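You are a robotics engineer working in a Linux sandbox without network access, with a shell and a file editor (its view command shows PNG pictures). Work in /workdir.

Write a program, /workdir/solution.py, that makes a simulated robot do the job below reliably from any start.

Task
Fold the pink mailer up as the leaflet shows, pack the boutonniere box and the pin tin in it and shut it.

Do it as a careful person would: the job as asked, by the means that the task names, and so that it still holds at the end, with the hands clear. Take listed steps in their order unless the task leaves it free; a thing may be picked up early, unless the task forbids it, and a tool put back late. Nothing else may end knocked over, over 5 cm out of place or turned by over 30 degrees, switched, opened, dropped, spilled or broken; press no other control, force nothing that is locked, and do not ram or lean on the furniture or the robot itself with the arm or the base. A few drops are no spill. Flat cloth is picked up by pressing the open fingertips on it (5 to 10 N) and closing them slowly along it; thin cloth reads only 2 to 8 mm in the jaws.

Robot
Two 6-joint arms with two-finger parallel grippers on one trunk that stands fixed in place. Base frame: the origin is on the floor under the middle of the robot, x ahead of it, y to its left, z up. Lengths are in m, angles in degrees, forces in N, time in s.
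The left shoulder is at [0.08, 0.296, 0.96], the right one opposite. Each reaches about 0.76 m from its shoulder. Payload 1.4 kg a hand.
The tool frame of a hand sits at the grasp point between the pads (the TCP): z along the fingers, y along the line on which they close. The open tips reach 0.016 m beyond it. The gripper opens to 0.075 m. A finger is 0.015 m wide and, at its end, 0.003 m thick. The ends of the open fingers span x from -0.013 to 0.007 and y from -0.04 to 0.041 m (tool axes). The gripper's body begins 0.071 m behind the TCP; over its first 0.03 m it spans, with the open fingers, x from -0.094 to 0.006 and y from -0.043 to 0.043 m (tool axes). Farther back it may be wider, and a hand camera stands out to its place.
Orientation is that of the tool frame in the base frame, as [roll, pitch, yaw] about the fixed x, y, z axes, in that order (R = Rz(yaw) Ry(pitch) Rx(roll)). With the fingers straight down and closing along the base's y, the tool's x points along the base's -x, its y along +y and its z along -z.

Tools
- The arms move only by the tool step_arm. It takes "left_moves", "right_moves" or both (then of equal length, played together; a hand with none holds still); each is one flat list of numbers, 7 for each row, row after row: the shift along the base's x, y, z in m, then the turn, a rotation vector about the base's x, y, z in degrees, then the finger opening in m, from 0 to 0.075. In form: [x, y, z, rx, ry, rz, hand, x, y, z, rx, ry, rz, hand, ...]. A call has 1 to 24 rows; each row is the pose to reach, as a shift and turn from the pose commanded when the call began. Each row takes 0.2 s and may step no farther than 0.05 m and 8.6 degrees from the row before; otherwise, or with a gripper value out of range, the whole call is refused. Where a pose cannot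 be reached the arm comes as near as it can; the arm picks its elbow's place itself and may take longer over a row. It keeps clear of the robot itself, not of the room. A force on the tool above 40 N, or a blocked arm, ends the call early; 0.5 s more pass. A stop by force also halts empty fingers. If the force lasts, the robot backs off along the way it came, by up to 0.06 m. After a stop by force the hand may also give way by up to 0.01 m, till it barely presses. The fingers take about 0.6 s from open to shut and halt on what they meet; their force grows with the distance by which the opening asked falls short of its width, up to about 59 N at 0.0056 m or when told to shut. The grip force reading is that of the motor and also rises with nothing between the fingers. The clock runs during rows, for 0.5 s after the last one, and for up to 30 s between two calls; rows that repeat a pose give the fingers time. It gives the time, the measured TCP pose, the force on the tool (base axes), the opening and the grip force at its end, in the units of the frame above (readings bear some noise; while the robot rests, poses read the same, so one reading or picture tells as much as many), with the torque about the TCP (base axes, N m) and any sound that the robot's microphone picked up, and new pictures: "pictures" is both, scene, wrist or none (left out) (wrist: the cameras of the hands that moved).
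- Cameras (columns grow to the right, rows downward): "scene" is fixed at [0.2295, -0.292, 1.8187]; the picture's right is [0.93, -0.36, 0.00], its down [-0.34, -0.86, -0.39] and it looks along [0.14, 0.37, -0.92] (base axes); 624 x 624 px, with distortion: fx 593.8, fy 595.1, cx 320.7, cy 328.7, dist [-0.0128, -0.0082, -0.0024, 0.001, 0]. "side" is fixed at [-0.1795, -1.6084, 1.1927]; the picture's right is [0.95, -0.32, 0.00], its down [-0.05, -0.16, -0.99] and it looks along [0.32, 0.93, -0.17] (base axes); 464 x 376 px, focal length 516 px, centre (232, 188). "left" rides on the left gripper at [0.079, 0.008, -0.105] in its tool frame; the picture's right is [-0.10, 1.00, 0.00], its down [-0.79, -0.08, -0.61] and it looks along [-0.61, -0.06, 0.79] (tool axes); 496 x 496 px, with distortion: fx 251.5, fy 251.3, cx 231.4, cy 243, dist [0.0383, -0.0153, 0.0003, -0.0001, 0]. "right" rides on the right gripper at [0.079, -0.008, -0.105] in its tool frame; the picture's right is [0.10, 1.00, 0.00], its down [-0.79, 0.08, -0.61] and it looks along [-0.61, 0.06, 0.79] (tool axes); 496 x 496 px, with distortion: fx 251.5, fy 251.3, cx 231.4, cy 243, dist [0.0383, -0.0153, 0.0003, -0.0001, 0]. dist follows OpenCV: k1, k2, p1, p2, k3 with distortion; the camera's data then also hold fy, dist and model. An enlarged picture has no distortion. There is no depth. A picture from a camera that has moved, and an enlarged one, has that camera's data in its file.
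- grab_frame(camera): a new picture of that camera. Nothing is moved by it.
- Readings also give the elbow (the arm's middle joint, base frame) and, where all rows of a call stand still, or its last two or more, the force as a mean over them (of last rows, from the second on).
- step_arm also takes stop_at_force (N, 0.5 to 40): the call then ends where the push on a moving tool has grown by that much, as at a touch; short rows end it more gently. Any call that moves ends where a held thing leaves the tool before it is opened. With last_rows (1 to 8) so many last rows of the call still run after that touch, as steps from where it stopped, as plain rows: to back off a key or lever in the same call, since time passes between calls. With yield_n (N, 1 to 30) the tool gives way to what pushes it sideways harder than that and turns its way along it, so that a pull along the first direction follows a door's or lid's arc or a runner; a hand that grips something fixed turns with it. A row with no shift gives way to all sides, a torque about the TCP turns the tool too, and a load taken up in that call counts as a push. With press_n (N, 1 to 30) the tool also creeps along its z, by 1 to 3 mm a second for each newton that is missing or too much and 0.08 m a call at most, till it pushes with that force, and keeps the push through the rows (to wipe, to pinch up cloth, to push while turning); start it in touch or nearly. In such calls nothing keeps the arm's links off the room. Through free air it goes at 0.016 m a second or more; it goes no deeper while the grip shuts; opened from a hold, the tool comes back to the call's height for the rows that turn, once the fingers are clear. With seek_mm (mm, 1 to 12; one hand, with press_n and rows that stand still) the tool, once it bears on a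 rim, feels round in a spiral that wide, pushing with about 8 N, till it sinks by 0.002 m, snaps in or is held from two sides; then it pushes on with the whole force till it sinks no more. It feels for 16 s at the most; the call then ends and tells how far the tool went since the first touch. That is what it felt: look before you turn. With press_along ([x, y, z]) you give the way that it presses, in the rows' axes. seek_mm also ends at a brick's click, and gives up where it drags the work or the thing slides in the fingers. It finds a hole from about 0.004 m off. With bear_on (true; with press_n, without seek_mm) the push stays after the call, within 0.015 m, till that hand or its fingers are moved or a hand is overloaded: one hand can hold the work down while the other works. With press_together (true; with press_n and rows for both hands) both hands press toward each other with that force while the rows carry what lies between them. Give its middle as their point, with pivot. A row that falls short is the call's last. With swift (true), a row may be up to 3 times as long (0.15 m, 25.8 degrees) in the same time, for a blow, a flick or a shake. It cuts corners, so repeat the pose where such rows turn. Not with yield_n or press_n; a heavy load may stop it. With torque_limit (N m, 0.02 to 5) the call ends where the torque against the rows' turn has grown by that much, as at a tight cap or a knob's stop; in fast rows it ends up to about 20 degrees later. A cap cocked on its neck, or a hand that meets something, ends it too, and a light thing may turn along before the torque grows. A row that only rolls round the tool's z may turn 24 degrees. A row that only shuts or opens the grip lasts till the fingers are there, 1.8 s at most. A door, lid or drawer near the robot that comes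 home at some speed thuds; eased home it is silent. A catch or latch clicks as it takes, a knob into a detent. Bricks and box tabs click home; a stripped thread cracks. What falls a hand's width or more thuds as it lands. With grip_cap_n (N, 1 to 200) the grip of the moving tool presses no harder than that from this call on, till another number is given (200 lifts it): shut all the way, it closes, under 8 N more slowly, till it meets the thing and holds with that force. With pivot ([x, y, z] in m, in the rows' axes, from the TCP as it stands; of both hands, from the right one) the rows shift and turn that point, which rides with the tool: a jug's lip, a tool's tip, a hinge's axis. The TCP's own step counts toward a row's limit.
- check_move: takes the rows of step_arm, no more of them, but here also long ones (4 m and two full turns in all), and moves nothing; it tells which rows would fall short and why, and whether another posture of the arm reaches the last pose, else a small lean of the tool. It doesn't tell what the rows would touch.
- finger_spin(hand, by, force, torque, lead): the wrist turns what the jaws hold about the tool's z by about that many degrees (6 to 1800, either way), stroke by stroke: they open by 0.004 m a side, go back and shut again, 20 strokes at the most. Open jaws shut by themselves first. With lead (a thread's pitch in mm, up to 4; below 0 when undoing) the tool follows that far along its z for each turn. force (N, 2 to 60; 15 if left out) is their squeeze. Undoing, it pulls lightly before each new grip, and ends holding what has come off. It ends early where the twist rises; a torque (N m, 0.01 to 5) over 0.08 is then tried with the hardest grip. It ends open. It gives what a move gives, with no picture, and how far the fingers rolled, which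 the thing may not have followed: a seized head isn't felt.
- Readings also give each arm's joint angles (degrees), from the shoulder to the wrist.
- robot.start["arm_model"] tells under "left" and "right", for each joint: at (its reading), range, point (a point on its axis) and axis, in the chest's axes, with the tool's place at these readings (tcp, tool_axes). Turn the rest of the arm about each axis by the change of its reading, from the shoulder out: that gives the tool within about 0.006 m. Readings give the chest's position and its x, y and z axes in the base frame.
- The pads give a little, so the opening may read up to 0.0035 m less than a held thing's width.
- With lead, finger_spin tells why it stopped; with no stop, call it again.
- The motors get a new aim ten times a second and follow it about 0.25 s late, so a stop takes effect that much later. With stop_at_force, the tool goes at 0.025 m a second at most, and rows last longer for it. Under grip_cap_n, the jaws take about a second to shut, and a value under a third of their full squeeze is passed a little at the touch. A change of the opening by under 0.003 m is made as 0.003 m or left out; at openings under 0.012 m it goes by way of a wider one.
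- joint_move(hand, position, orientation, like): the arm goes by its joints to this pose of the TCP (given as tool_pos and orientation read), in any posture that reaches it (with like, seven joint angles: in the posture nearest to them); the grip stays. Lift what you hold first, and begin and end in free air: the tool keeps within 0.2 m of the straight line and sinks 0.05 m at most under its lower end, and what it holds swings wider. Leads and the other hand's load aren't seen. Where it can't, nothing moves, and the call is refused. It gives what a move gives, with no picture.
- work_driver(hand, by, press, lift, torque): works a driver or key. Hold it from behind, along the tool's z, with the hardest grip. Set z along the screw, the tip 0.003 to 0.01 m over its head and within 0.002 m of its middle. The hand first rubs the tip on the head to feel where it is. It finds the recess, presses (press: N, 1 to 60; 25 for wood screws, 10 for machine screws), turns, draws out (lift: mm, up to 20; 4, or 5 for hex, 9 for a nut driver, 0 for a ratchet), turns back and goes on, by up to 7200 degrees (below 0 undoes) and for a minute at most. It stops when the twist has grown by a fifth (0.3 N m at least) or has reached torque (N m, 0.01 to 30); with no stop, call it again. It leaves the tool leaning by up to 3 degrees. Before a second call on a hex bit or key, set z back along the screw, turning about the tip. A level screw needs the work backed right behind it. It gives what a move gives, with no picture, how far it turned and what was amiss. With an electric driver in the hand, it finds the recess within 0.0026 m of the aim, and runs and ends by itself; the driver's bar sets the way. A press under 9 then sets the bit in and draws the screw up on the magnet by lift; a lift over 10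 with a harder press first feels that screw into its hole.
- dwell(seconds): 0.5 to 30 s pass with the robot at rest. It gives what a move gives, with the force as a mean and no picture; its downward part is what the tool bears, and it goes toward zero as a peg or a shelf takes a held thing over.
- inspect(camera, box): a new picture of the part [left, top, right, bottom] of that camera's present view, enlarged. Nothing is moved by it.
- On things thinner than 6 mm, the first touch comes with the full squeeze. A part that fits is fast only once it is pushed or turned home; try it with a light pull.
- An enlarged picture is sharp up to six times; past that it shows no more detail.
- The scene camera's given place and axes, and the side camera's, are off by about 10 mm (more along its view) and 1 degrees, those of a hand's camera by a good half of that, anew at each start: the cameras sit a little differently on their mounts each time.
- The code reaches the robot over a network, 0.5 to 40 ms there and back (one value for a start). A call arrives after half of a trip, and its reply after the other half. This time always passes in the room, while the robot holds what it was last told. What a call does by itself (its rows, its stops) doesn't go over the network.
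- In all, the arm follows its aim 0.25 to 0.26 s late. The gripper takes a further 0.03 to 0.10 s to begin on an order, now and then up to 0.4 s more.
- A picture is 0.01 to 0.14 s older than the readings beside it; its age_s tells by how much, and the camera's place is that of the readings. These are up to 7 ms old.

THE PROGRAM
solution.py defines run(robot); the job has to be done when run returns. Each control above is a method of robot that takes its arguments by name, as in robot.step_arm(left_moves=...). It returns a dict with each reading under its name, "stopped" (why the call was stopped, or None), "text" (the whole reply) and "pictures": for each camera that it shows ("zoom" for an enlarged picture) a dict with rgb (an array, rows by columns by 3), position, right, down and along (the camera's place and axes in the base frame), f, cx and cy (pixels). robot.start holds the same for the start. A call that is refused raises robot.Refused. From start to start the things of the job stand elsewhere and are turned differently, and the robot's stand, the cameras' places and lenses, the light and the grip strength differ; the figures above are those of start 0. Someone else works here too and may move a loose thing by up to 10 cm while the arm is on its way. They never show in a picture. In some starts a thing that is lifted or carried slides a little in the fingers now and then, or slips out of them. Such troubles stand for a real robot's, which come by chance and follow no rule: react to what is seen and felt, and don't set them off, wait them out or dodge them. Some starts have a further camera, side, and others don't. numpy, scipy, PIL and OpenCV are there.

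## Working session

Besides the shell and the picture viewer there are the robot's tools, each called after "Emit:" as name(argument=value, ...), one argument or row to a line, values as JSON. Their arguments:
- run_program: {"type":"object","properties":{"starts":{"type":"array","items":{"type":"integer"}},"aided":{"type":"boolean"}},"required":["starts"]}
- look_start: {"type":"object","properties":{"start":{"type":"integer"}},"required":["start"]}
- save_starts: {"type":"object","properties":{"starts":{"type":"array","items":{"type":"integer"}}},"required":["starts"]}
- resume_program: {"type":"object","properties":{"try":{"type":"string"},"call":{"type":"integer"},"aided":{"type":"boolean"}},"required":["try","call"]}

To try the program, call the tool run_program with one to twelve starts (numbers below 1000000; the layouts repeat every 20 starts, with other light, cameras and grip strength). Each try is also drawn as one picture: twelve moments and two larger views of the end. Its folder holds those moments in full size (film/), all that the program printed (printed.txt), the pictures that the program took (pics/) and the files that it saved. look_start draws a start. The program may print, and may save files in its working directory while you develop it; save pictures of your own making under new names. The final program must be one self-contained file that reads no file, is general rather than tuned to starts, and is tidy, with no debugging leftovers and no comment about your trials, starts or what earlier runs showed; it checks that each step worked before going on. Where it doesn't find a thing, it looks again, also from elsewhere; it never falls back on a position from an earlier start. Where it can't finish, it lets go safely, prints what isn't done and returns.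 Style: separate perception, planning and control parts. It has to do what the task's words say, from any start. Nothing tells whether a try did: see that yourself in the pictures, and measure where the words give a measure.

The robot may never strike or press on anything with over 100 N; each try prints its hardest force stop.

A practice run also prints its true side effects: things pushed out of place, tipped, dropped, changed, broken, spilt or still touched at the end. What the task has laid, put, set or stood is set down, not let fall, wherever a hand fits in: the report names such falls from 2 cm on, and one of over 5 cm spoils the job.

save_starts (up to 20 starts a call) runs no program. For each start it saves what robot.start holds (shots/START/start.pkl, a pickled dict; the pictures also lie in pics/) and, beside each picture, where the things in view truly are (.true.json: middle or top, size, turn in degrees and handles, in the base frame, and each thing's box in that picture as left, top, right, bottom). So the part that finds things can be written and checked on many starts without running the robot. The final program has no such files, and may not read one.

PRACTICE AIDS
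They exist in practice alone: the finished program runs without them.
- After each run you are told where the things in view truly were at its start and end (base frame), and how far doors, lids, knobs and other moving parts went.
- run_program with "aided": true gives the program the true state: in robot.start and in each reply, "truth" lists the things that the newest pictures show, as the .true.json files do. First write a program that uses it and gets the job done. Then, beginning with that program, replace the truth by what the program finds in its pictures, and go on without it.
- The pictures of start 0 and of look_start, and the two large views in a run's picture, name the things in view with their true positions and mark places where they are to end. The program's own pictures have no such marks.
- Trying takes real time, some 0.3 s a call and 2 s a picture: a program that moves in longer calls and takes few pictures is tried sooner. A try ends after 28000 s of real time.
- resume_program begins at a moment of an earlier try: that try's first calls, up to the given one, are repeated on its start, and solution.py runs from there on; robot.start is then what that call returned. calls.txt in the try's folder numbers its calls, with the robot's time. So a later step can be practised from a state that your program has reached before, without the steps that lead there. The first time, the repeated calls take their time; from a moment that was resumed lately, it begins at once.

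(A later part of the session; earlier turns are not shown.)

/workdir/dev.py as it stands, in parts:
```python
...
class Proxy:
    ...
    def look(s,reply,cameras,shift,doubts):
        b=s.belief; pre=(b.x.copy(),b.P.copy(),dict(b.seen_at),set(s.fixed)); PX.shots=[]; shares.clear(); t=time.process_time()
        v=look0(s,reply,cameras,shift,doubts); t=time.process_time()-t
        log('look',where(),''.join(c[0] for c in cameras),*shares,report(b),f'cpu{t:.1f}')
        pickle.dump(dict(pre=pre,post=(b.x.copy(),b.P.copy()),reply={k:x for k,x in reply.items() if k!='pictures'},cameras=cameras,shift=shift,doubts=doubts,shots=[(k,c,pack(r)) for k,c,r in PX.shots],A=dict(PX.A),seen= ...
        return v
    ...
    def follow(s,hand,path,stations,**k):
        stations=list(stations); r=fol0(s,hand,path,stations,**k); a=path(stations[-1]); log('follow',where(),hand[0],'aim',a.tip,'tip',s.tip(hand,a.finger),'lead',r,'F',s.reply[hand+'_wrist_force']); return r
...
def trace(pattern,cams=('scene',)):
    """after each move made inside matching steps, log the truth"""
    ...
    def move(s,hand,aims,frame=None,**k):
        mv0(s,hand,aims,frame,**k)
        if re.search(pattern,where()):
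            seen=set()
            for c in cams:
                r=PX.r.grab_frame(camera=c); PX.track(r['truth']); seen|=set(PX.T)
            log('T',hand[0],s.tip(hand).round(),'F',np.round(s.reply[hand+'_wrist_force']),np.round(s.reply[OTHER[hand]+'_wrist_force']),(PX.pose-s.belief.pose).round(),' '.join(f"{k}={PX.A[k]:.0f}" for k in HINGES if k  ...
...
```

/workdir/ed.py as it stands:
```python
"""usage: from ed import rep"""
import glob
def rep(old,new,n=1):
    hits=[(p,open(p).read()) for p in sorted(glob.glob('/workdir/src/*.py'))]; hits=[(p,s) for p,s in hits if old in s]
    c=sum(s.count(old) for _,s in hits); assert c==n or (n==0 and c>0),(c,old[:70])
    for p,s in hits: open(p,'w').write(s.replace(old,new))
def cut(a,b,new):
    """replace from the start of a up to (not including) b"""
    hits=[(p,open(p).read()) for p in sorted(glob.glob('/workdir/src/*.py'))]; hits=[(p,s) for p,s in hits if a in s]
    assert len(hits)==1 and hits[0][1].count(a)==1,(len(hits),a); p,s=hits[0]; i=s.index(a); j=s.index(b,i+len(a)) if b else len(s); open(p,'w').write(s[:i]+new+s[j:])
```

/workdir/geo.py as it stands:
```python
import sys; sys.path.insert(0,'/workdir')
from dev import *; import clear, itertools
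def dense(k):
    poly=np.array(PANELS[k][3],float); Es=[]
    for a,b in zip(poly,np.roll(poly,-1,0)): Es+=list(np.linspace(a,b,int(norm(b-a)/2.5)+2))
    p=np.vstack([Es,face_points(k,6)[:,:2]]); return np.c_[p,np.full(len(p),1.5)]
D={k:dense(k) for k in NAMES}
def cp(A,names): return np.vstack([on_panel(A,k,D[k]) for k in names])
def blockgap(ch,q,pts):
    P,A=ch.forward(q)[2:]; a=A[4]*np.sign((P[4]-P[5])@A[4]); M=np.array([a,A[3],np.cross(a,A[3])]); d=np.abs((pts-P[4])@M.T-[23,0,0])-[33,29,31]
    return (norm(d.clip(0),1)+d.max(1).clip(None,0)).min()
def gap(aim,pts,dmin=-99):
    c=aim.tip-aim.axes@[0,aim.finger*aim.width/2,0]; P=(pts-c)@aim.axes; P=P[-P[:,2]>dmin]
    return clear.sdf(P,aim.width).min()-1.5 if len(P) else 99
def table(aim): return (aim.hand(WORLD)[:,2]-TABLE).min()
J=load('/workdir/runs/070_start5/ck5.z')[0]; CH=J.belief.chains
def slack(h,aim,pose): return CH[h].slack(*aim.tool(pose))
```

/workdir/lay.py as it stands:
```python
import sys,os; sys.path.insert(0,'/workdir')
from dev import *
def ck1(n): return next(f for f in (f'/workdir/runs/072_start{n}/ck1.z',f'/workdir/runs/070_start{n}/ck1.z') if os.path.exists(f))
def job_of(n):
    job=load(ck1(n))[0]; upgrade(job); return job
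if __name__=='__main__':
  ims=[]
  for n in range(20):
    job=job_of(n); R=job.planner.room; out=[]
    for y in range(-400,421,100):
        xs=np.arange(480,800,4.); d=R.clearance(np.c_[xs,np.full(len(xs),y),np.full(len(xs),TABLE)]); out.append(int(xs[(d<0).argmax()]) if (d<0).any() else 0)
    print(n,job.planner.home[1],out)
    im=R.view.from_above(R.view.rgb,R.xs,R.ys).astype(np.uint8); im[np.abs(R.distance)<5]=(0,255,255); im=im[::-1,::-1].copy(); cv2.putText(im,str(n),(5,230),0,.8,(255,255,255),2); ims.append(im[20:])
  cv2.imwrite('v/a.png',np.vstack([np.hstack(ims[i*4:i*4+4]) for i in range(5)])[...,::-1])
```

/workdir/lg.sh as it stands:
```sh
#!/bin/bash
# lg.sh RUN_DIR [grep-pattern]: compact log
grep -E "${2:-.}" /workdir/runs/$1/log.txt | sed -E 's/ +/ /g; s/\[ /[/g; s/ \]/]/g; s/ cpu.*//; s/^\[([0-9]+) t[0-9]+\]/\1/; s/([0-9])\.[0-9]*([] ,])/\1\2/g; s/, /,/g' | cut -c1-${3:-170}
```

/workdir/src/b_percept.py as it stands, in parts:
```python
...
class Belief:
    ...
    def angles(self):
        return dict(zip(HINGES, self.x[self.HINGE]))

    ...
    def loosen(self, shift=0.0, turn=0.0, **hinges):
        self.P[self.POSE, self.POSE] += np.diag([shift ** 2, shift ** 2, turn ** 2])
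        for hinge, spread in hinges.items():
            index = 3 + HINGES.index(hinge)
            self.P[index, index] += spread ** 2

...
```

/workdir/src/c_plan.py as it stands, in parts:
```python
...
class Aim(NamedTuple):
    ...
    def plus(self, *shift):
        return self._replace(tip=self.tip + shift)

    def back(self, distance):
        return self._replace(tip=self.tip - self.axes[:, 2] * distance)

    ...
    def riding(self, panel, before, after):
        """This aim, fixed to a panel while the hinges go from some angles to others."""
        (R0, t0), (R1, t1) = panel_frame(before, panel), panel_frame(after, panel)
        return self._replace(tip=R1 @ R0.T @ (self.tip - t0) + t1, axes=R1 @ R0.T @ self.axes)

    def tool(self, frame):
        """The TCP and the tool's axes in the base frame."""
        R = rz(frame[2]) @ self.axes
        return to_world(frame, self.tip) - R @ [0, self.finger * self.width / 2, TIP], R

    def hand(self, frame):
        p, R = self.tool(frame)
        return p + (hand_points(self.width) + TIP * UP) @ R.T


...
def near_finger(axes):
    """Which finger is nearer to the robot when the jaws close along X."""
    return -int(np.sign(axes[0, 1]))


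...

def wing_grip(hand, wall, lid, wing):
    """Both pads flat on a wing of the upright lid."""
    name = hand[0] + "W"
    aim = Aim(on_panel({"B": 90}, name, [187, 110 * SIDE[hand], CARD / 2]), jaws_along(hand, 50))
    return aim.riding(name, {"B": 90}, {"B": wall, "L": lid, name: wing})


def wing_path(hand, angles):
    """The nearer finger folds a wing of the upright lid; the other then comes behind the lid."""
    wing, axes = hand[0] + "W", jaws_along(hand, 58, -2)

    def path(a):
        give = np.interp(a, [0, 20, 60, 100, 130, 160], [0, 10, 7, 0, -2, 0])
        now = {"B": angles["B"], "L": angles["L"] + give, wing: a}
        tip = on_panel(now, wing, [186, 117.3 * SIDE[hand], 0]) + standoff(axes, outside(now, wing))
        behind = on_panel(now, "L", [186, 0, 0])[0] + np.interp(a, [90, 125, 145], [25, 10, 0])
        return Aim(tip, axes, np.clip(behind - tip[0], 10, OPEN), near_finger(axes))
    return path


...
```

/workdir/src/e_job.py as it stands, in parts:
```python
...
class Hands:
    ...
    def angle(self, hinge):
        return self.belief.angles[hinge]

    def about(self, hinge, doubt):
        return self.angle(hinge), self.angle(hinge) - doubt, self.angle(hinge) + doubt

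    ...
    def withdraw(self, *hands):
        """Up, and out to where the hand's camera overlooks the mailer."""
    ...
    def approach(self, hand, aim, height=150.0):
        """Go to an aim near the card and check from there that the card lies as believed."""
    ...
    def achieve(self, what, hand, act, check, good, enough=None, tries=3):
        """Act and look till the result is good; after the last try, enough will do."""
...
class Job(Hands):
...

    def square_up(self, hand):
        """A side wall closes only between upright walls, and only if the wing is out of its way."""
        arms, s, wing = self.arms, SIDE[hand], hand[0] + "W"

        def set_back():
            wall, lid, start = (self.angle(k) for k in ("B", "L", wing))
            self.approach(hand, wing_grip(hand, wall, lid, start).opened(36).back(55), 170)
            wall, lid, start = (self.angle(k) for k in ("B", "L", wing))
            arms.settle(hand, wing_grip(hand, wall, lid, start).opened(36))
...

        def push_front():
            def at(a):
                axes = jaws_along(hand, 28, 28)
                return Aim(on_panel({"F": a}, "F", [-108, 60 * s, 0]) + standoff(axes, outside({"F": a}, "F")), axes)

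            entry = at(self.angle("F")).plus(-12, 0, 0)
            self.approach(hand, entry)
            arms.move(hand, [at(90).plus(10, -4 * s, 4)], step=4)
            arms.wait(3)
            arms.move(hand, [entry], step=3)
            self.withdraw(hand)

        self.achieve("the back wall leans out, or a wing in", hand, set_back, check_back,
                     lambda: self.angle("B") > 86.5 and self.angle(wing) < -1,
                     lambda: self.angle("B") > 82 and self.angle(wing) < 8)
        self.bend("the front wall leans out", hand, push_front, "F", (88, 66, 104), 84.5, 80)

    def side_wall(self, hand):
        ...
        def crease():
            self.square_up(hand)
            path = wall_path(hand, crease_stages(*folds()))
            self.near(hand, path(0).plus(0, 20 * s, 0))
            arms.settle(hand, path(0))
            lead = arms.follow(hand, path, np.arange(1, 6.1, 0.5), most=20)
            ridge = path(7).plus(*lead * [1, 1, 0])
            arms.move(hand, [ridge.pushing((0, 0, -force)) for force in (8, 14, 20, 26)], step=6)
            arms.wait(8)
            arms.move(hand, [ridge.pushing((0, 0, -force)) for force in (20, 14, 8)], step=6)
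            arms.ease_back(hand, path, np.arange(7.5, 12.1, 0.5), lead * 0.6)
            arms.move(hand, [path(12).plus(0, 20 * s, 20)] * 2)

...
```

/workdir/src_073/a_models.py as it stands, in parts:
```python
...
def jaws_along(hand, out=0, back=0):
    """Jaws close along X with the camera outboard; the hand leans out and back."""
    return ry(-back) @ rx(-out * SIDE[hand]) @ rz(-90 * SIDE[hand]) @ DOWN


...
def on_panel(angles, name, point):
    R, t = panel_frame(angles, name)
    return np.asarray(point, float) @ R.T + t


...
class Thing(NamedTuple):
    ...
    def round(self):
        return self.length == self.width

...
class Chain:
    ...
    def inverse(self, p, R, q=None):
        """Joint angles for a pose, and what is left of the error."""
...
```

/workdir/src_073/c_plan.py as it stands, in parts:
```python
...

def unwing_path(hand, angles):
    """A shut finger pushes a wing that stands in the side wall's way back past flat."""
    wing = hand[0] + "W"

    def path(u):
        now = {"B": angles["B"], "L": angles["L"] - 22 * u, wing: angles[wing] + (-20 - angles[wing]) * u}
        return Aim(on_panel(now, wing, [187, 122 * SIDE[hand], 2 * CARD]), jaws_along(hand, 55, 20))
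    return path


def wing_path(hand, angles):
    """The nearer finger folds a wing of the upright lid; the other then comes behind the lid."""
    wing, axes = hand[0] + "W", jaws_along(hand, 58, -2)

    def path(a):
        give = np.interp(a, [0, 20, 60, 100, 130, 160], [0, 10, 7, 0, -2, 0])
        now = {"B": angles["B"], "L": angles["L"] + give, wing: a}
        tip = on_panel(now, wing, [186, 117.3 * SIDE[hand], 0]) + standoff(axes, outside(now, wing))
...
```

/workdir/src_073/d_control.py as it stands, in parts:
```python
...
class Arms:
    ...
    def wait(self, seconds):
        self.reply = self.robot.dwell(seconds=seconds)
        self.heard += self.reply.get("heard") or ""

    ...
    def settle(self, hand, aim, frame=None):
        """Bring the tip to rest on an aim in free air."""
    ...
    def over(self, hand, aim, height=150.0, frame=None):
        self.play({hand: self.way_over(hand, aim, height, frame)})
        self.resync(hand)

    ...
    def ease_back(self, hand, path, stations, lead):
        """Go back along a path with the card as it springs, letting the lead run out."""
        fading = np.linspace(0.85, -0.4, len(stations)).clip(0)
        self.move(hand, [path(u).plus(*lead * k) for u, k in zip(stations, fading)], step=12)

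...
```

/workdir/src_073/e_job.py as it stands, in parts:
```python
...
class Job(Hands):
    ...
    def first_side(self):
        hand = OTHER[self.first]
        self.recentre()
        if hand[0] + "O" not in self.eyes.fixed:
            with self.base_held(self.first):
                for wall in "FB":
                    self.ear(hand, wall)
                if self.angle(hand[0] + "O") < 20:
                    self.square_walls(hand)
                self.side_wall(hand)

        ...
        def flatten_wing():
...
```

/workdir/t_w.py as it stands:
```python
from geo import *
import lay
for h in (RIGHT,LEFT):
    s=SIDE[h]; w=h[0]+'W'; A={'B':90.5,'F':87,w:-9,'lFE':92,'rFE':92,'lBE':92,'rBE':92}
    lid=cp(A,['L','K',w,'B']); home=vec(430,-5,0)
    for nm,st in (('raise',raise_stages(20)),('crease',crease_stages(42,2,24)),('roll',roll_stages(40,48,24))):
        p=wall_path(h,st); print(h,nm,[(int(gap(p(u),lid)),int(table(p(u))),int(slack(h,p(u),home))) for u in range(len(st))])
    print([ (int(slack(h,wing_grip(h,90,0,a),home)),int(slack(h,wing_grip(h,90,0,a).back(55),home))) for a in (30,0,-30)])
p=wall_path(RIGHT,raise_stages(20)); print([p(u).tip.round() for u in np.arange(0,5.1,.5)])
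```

```bash
cd /workdir; cat > t_w2.py <<'E'
from geo import *
print(CH[LEFT].limits.round().tolist())
for flip in (0,180):
  for out in (10,20,30,40,50,60,75):
    row=[]
    for h in (RIGHT,LEFT):
        s=SIDE[h]; w=h[0]+'W'; aim=Aim(on_panel({'B':90},w,[187,110*s,1.5]),jaws_along(h,out)@rz(flip))
        for home in (vec(440,30,-3*s),):
            def at(b,a): return aim.riding(w,{'B':90},{'B':b,w:a})
            row.append([int(slack(h,x,home)) for x in (at(90,30).back(55),at(90,30),at(78,0).back(55),at(90,0),at(90,-12).back(55),at(90,-30))])
    print(flip,out,*row, CH[h].inverse(*at(90,-30).tool(home))[0].round())
E
python3 t_w2.py
```

```text
[[-148.0, 173.0], [-88.0, 118.0], [2.0, 175.0], [-88.0, 88.0], [2.0, 178.0], [-118.0, 118.0]]
0 10 [11, 25, -88, 12, -28, -46] [28, 49, -86, 34, -5, 14] [  22.   55.   46.   81.   80. -102.]
0 20 [53, 61, -80, 29, -36, -79] [58, 77, -77, 44, -1, -6] [  18.   61.   36.   88.   71. -106.]
0 30 [87, 97, -58, 44, -17, -83] [84, 103, -105, 52, -10, -114] [  14.   66.   24.   88.   62. -111.]
0 40 [118, 125, -52, 58, -9, -91] [109, 117, -76, 58, -35, -134] [  11.   68.   23.   88.   53. -118.]
0 50 [105, 111, -37, 71, -26, -106] [94, 100, -70, 61, -118, -138] [   8.   70.   24.   85.   44. -118.]
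0 60 [89, 97, -61, 57, -99, -110] [75, 84, -43, 56, -123, -139] [   5.   72.   25.   83.   36. -118.]
0 75 [67, 80, -34, 27, -141, -106] [48, 62, -129, 26, -157, -137] [   2.   74.   31.   80.   24. -118.]
180 10 [-73, -76, -74, 24, -25, -23] [-44, -48, -83, 39, 2, -47] [12. 72. 16. 88. 81. 69.]
180 20 [-64, -71, -94, 30, 0, -46] [-33, -41, -86, 46, 1, -57] [ 9. 67. 30. 82. 72. 65.]
180 30 [-59, -70, -51, 35, 3, -69] [-25, -38, -84, 52, -342, -65] [ 6. 70. 30. 80. 63. 60.]
180 40 [-58, -74, -49, 39, 0, -60] [-20, -40, -75, 59, -41, -78] [ 4. 72. 30. 80. 56. 55.]
180 50 [-64, -84, -73, 43, -21, -79] [-21, -48, -96, 64, -61, -97] [ 3. 75. 30. 79. 49. 49.]
180 60 [-79, -103, 5, 45, -63, -103] [-31, -66, -86, -214, -101, -124] [ 2. 78. 30. 79. 43. 42.]
180 75 [-130, -151, -179, 26, -113, -108] [-84, -123, -130, -164, -151, -177] [ 2. 82. 30. 79. 39. 29.]
```

```bash
cd /workdir; ./lg.sh 073_start39 'look' 250 | grep -oE '^[0-9]+ look \S+|rW=\S+' | paste - - 2>/dev/null | awk 'NR<0'; ./lg.sh 073_start39 'look|=====' 250 | grep -E 'rW|=====' | sed -E 's/(look \S+).*( B=\S+).*(rW=\S+).*/\1\2 \3/' | head -14
python3 - <<'E'
from ed import *
cut('def wing_grip(hand, wall, lid, wing):','def wing_path(','''def unwing_path(hand, angles):
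    """A shut finger pushes a wing that stands in the side wall's way back past flat."""
    wing = hand[0] + "W"

    def path(u):
        now = {"B": angles["B"], "L": angles["L"] - 22 * u, wing: angles[wing] + (-20 - angles[wing]) * u}
        return Aim(on_panel(now, wing, [187, 122 * SIDE[hand], 2 * CARD]), jaws_along(hand, 55, 20))
    return path


def tuck_hook(hand, wall, lid):
    """The jaws stand wide astride the tuck, with the far finger behind it."""
    axes = jaws_along(hand, 38, 12)
    return Aim(on_panel({"B": wall, "L": lid}, "K", [276, 50 * SIDE[hand], 0]), axes, 50, -near_finger(axes))


''')
cut('    def square_up(self, hand):','        def push_front():','''    def flatten_wing(self, hand):
        arms, wing = self.arms, hand[0] + "W"

        def act():
            path = unwing_path(hand, self.belief.angles)
            self.approach(hand, path(0).plus(-15, 0, 0).back(30))
            arms.move(hand, [path(0).plus(-15, 0, 0)])
            lead = arms.follow(hand, path, np.linspace(0, 1, 6), most=22)
            arms.wait(5)
            arms.ease_back(hand, path, (0.8, 0.6, 0.4, 0.2), lead)
            arms.move(hand, [path(0.2).back(60)], step=10)
            self.withdraw(hand)

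        def check():
            giving = "L" if "B" in self.eyes.fixed else "B"
            self.look(hand, **{giving: self.about(giving, 12), wing: (-4, -24, 34)})

        self.achieve("a wing stands in the side wall's way", hand, act, check,
                     lambda: self.angle(wing) < 4, lambda: self.angle(wing) < 10)

    def square_walls(self, hand):
        """A side wall closes only between upright walls. The back wall must stop just short of
        square, or the wing above it catches the side wall as it swings by."""
        arms, s, goal, bows = self.arms, SIDE[hand], 88.5, [5.0]

        def set_back():
            wall, lid = self.angle("B"), self.angle("L")
            start = tuck_hook(hand, wall, lid)
            if wall < goal:
                end = tuck_hook(hand, goal, lid + bows[-1])
            else:
                end = tuck_hook(hand, goal - 1, lid - 1).plus(50 - CARD, 0, 0)
            arms.move(hand, [tuck_hook(hand, 90, 0)._replace(tip=vec(0, 200 * s, 280))])
            arms.over(hand, start.plus(16, 0, 0), 280)
            arms.settle(hand, start.plus(8, 0, 0))
            arms.move(hand, [end], step=5)
            arms.settle(hand, end)
            arms.wait(2)
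            clear = tuck_hook(hand, goal, lid).plus(20, 0, 0)
            arms.move(hand, [clear], step=4)
            arms.move(hand, [clear.plus(0, 0, 45)], step=10)
            arms.move(hand, [clear._replace(tip=vec(-30, 200 * s, 260))])
            self.withdraw(hand)

        def check_back():
            self.look(hand, B=(goal, 66, 102))
            bows.append(np.clip(bows[-1] + 2 * (goal - self.angle("B")), 0, 16))

''')
rep('''        self.achieve("the back wall leans out, or a wing in", hand, set_back, check_back,
                     lambda: self.angle("B") > 86.5 and self.angle(wing) < -1,
                     lambda: self.angle("B") > 82 and self.angle(wing) < 8)
''','''        self.achieve("the back wall leans out", hand, set_back, check_back,
                     lambda: 86.5 < self.angle("B") < 91, lambda: self.angle("B") > 82, tries=4)
''')
rep('''        self.square_up(hand)
        self.belief.loosen(**{top: 2})
''','''        self.flatten_wing(hand)
        self.belief.loosen(**{top: 2})
''')
rep('self.square_up(hand)','self.square_walls(hand)',2)
E
cat > solution.py <<'E'
import sys
sys.path.insert(0,'/workdir')
import dev
def run(robot):
    dev.PEEK='latch'
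    dev.trace('stand_up|crease')
    dev.run(robot,upto=7)
E
cat t_w.py | sed -e '/wing_grip/d' -e 's/w:-9/w:0/; s/90.5/88.5/' > t_w3.py; python3 t_w3.py | head -3
```

```text
0 ===== 0 find the mailer
14 ===== 1 slide the mailer before the robot
53 look position>prise sl [97,100] [391 119 -32] d[5 0 0] rW=18
57 look drag>scoop>approach r [100] [392 118 -32] d[5 0 0] rW=18
65 look position>drag s [98] [368 0 0] d[6 -0 0] rW=34
67 look position>drag s [98] [367 -9 0] d[6 -0 0] rW=34
73 look position>drag slr [98,100,100] [373 -10 -3] d[6 -0 0] rW=10
74 ===== 2 lift the lid
77 look prise>act>approach r [77] [373 -9 -2] d[6 -0 0] rW=10
91 look lift_lid>prise sr [93,83] [373 -9 -3] d[6 -0 0] rI=13 rW=10
94 look prise>act>approach r [78] [373 -10 -3] d[6 -1 0] rI=13 rW=10
109 look lift_lid>prise sr [94,84] [373 -10 -3] d[6 -0 0] rI=15 rW=10
112 look prise>act>approach r [77] [373 -10 -3] d[6 -0 0] rI=15 rW=10
126 look lift_lid>prise sr [94,86] [373 -10 -3] d[6 -0 0] rI=25 rW=10
right raise [(113, 8, 77), (98, 36, 75), (85, 40, 75), (58, 72, 80), (44, 91, 90), (15, 94, 87)]
right crease [(70, 43, 80), (63, 52, 80), (44, 72, 87), (10, 78, 88), (4, 76, 87), (4, 71, 85), (7, 62, 78), (6, 60, 78), (3, 68, 84), (10, 75, 85), (24, 73, 86), (47, 66, 83), (58, 58, 81)]
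right roll [(48, 38, 97), (46, 44, 96), (14, 47, 95), (3, 33, 96), (5, 12, 94), (6, 8, 94), (6, 11, 102), (6, 14, 108), (6, 15, 112)]
```

Emit:
resume_program(
  try="073_start20",
  call=489,
  aided=true,
)

```text
start 20: the program ran to its end; ended at 1050 s after 304 calls; force stops 0; side effects: mailer is still touched; picture: runs/075_start20/film.png
truly, at the start (base frame, m): pink mailer middle [0.404, 0.147, 0.731], turned -116.0 degrees; boutonniere box middle [0.572, -0.164, 0.742], turned -158.0 degrees; pink mailer inside top [0.407, 0.146, 0.733], turned -116.0 degrees; pin tin middle [0.299, 0.377, 0.739], turned 121.0 degrees; short cream rose middle [0.296, 0.483, 0.808], turned -90.0 degrees; short cream rose middle [0.386, 0.483, 0.808], turned -90.0 degrees; pink mailer left front ear middle [0.373, 0.285, 0.731], turned to -0.0 degrees (shut 90.0, open 0.0); pink mailer front wall middle [0.324, 0.186, 0.731], turned to 0.0 degrees (shut 90.0, open 0.0); short red rose middle [0.296, 0.559, 0.808], turned -90.0 degrees; short red rose middle [0.386, 0.559, 0.808], turned -90.0 degrees; pink mailer left outer wall middle [0.456, 0.256, 0.731], turned to -0.0 degrees (shut 90.0, open 0.0); pink mailer left wall top middle [0.472, 0.289, 0.731], turned to 0.0 degrees (shut 90.0, open 0.0); pink mailer left inner wall middle [0.487, 0.32, 0.731], turned to 0.0 degrees (shut 90.0, open 0.0); rose rack middle [0.34, 0.522, 0.755], turned -90.0 degrees; pink mailer right front ear middle [0.277, 0.087, 0.731], turned to -0.0 degrees (shut 90.0, open 0.0); pink mailer left back ear middle [0.53, 0.208, 0.731], turned to 0.0 degrees (shut 90.0, open 0.0)
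truly, at the end (base frame, m): pink mailer middle [0.441, -0.014, 0.731], turned -94.0 degrees; boutonniere box middle [0.567, -0.248, 0.742], turned 178.0 degrees; pink mailer inside top [0.445, -0.015, 0.733], turned -94.0 degrees; pin tin middle [0.299, 0.377, 0.739], turned 121.0 degrees; pink mailer left front ear middle [0.413, 0.072, 0.764], turned to 90.5 degrees (shut 90.0, open 0.0); pink mailer left back ear middle [0.478, 0.067, 0.763], turned to 94.0 degrees (shut 90.0, open 0.0); pink mailer front wall middle [0.383, -0.011, 0.764], turned to 87.4 degrees (shut 90.0, open 0.0); pink mailer left outer wall middle [0.448, 0.106, 0.732], turned to 0.8 degrees (shut 90.0, open 0.0); pink mailer back wall middle [0.498, -0.018, 0.764], turned to 88.1 degrees (shut 90.0, open 0.0); pink mailer left wall top middle [0.45, 0.142, 0.732], turned to -1.1 degrees (shut 90.0, open 0.0); pink mailer right front ear middle [0.403, -0.097, 0.764], turned to 90.8 degrees (shut 90.0, open 0.0); pink mailer left lid wing middle [0.495, 0.08, 0.852], turned to 30.2 degrees (shut 90.0, open 0.0); pink mailer lid middle [0.501, -0.018, 0.851], turned to 0.6 degrees (shut 90.0, open 0.0); pink mailer right back ear middle [0.468, -0.101, 0.763], turned to 91.0 degrees (shut 90.0, open 0.0); pink mailer left inner wall middle [0.452, 0.175, 0.744], turned to 21.0 degrees (shut 90.0, open 0.0); pink mailer right outer wall middle [0.434, -0.123, 0.757], turned to 51.1 degrees (shut 90.0, open 0.0)
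truly, parts that move: pink mailer left front ear turns from 90 (shut) to 0 (open) degrees: -0 at the start, -25.7 to 152.5 on the way, 90.5 at the end; pink mailer front wall turns from 90 (shut) to 0 (open) degrees: 0 at the start, 0 to 145.7 on the way, 87.4 at the end; pink mailer left outer wall turns from 90 (shut) to 0 (open) degrees: -0 at the start, -0.1 to 1.8 on the way, 0.8 at the end; pink mailer left wall top turns from 90 (shut) to 0 (open) degrees: 0 at the start, -2.2 to 2.1 on the way, -1.1 at the end; pink mailer left inner wall turns from 90 (shut) to 0 (open) degrees: 0 at the start, 0 to 52.1 on the way, 21 at the end; pink mailer right front ear turns from 90 (shut) to 0 (open) degrees: -0 at the start, -25.7 to 155.2 on the way, 90.8 at the end; pink mailer left back ear turns from 90 (shut) to 0 (open) degrees: 0 at the start, -60.4 to 158.6 on the way, 94 at the end; pink mailer back wall turns from 90 (shut) to 0 (open) degrees: -0 at the start, -0.1 to 145.1 on the way, 88.1 at the end
resumed ('073_start20', 7)
UNFINISHED fold in the other ears and roll the first side wall a side wall's tabs do not hold
```

```bash
cd /workdir; ls runs | tail -15; wc -l src/*; cat lg.sh l2.sh; wc runs/075_start20/log.txt
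```

```text
072_start2
072_start3
072_start9
073_start20
073_start21
073_start22
073_start25
073_start27
073_start28
073_start32
073_start37
073_start38
073_start39
074_start22
075_start20
      0 src/__pycache__
    288 src/a_models.py
    679 src/b_percept.py
    489 src/c_plan.py
    218 src/d_control.py
    851 src/e_job.py
   2525 total
#!/bin/bash
# lg.sh RUN_DIR [grep-pattern]: compact log
grep -E "${2:-.}" /workdir/runs/$1/log.txt | sed -E 's/ +/ /g; s/\[ /[/g; s/ \]/]/g; s/ cpu.*//; s/^\[([0-9]+) t[0-9]+\]/\1/; s/([0-9])\.[0-9]*([] ,])/\1\2/g; s/, /,/g' | cut -c1-${3:-170}
#!/bin/bash
# l2.sh RUN from to [extra grep -v]
./lg.sh $1 . 230 | awk -v a=$2 -v b=$3 '$1>=a && $1<=b' | grep -vE "200 ->${4:+|$4}" | sed -E 's/(lFE|lBE|rFE|rBE)=-?[0-9]+(\([-0-9?]+\))?( |$)//g; s/; the commanded pose.*//; s/\(the readings are from[^)]*\)?//g' | cut -c1-170
   94  2336 12582 runs/075_start20/log.txtwc: src/__pycache__: Is a directory
```

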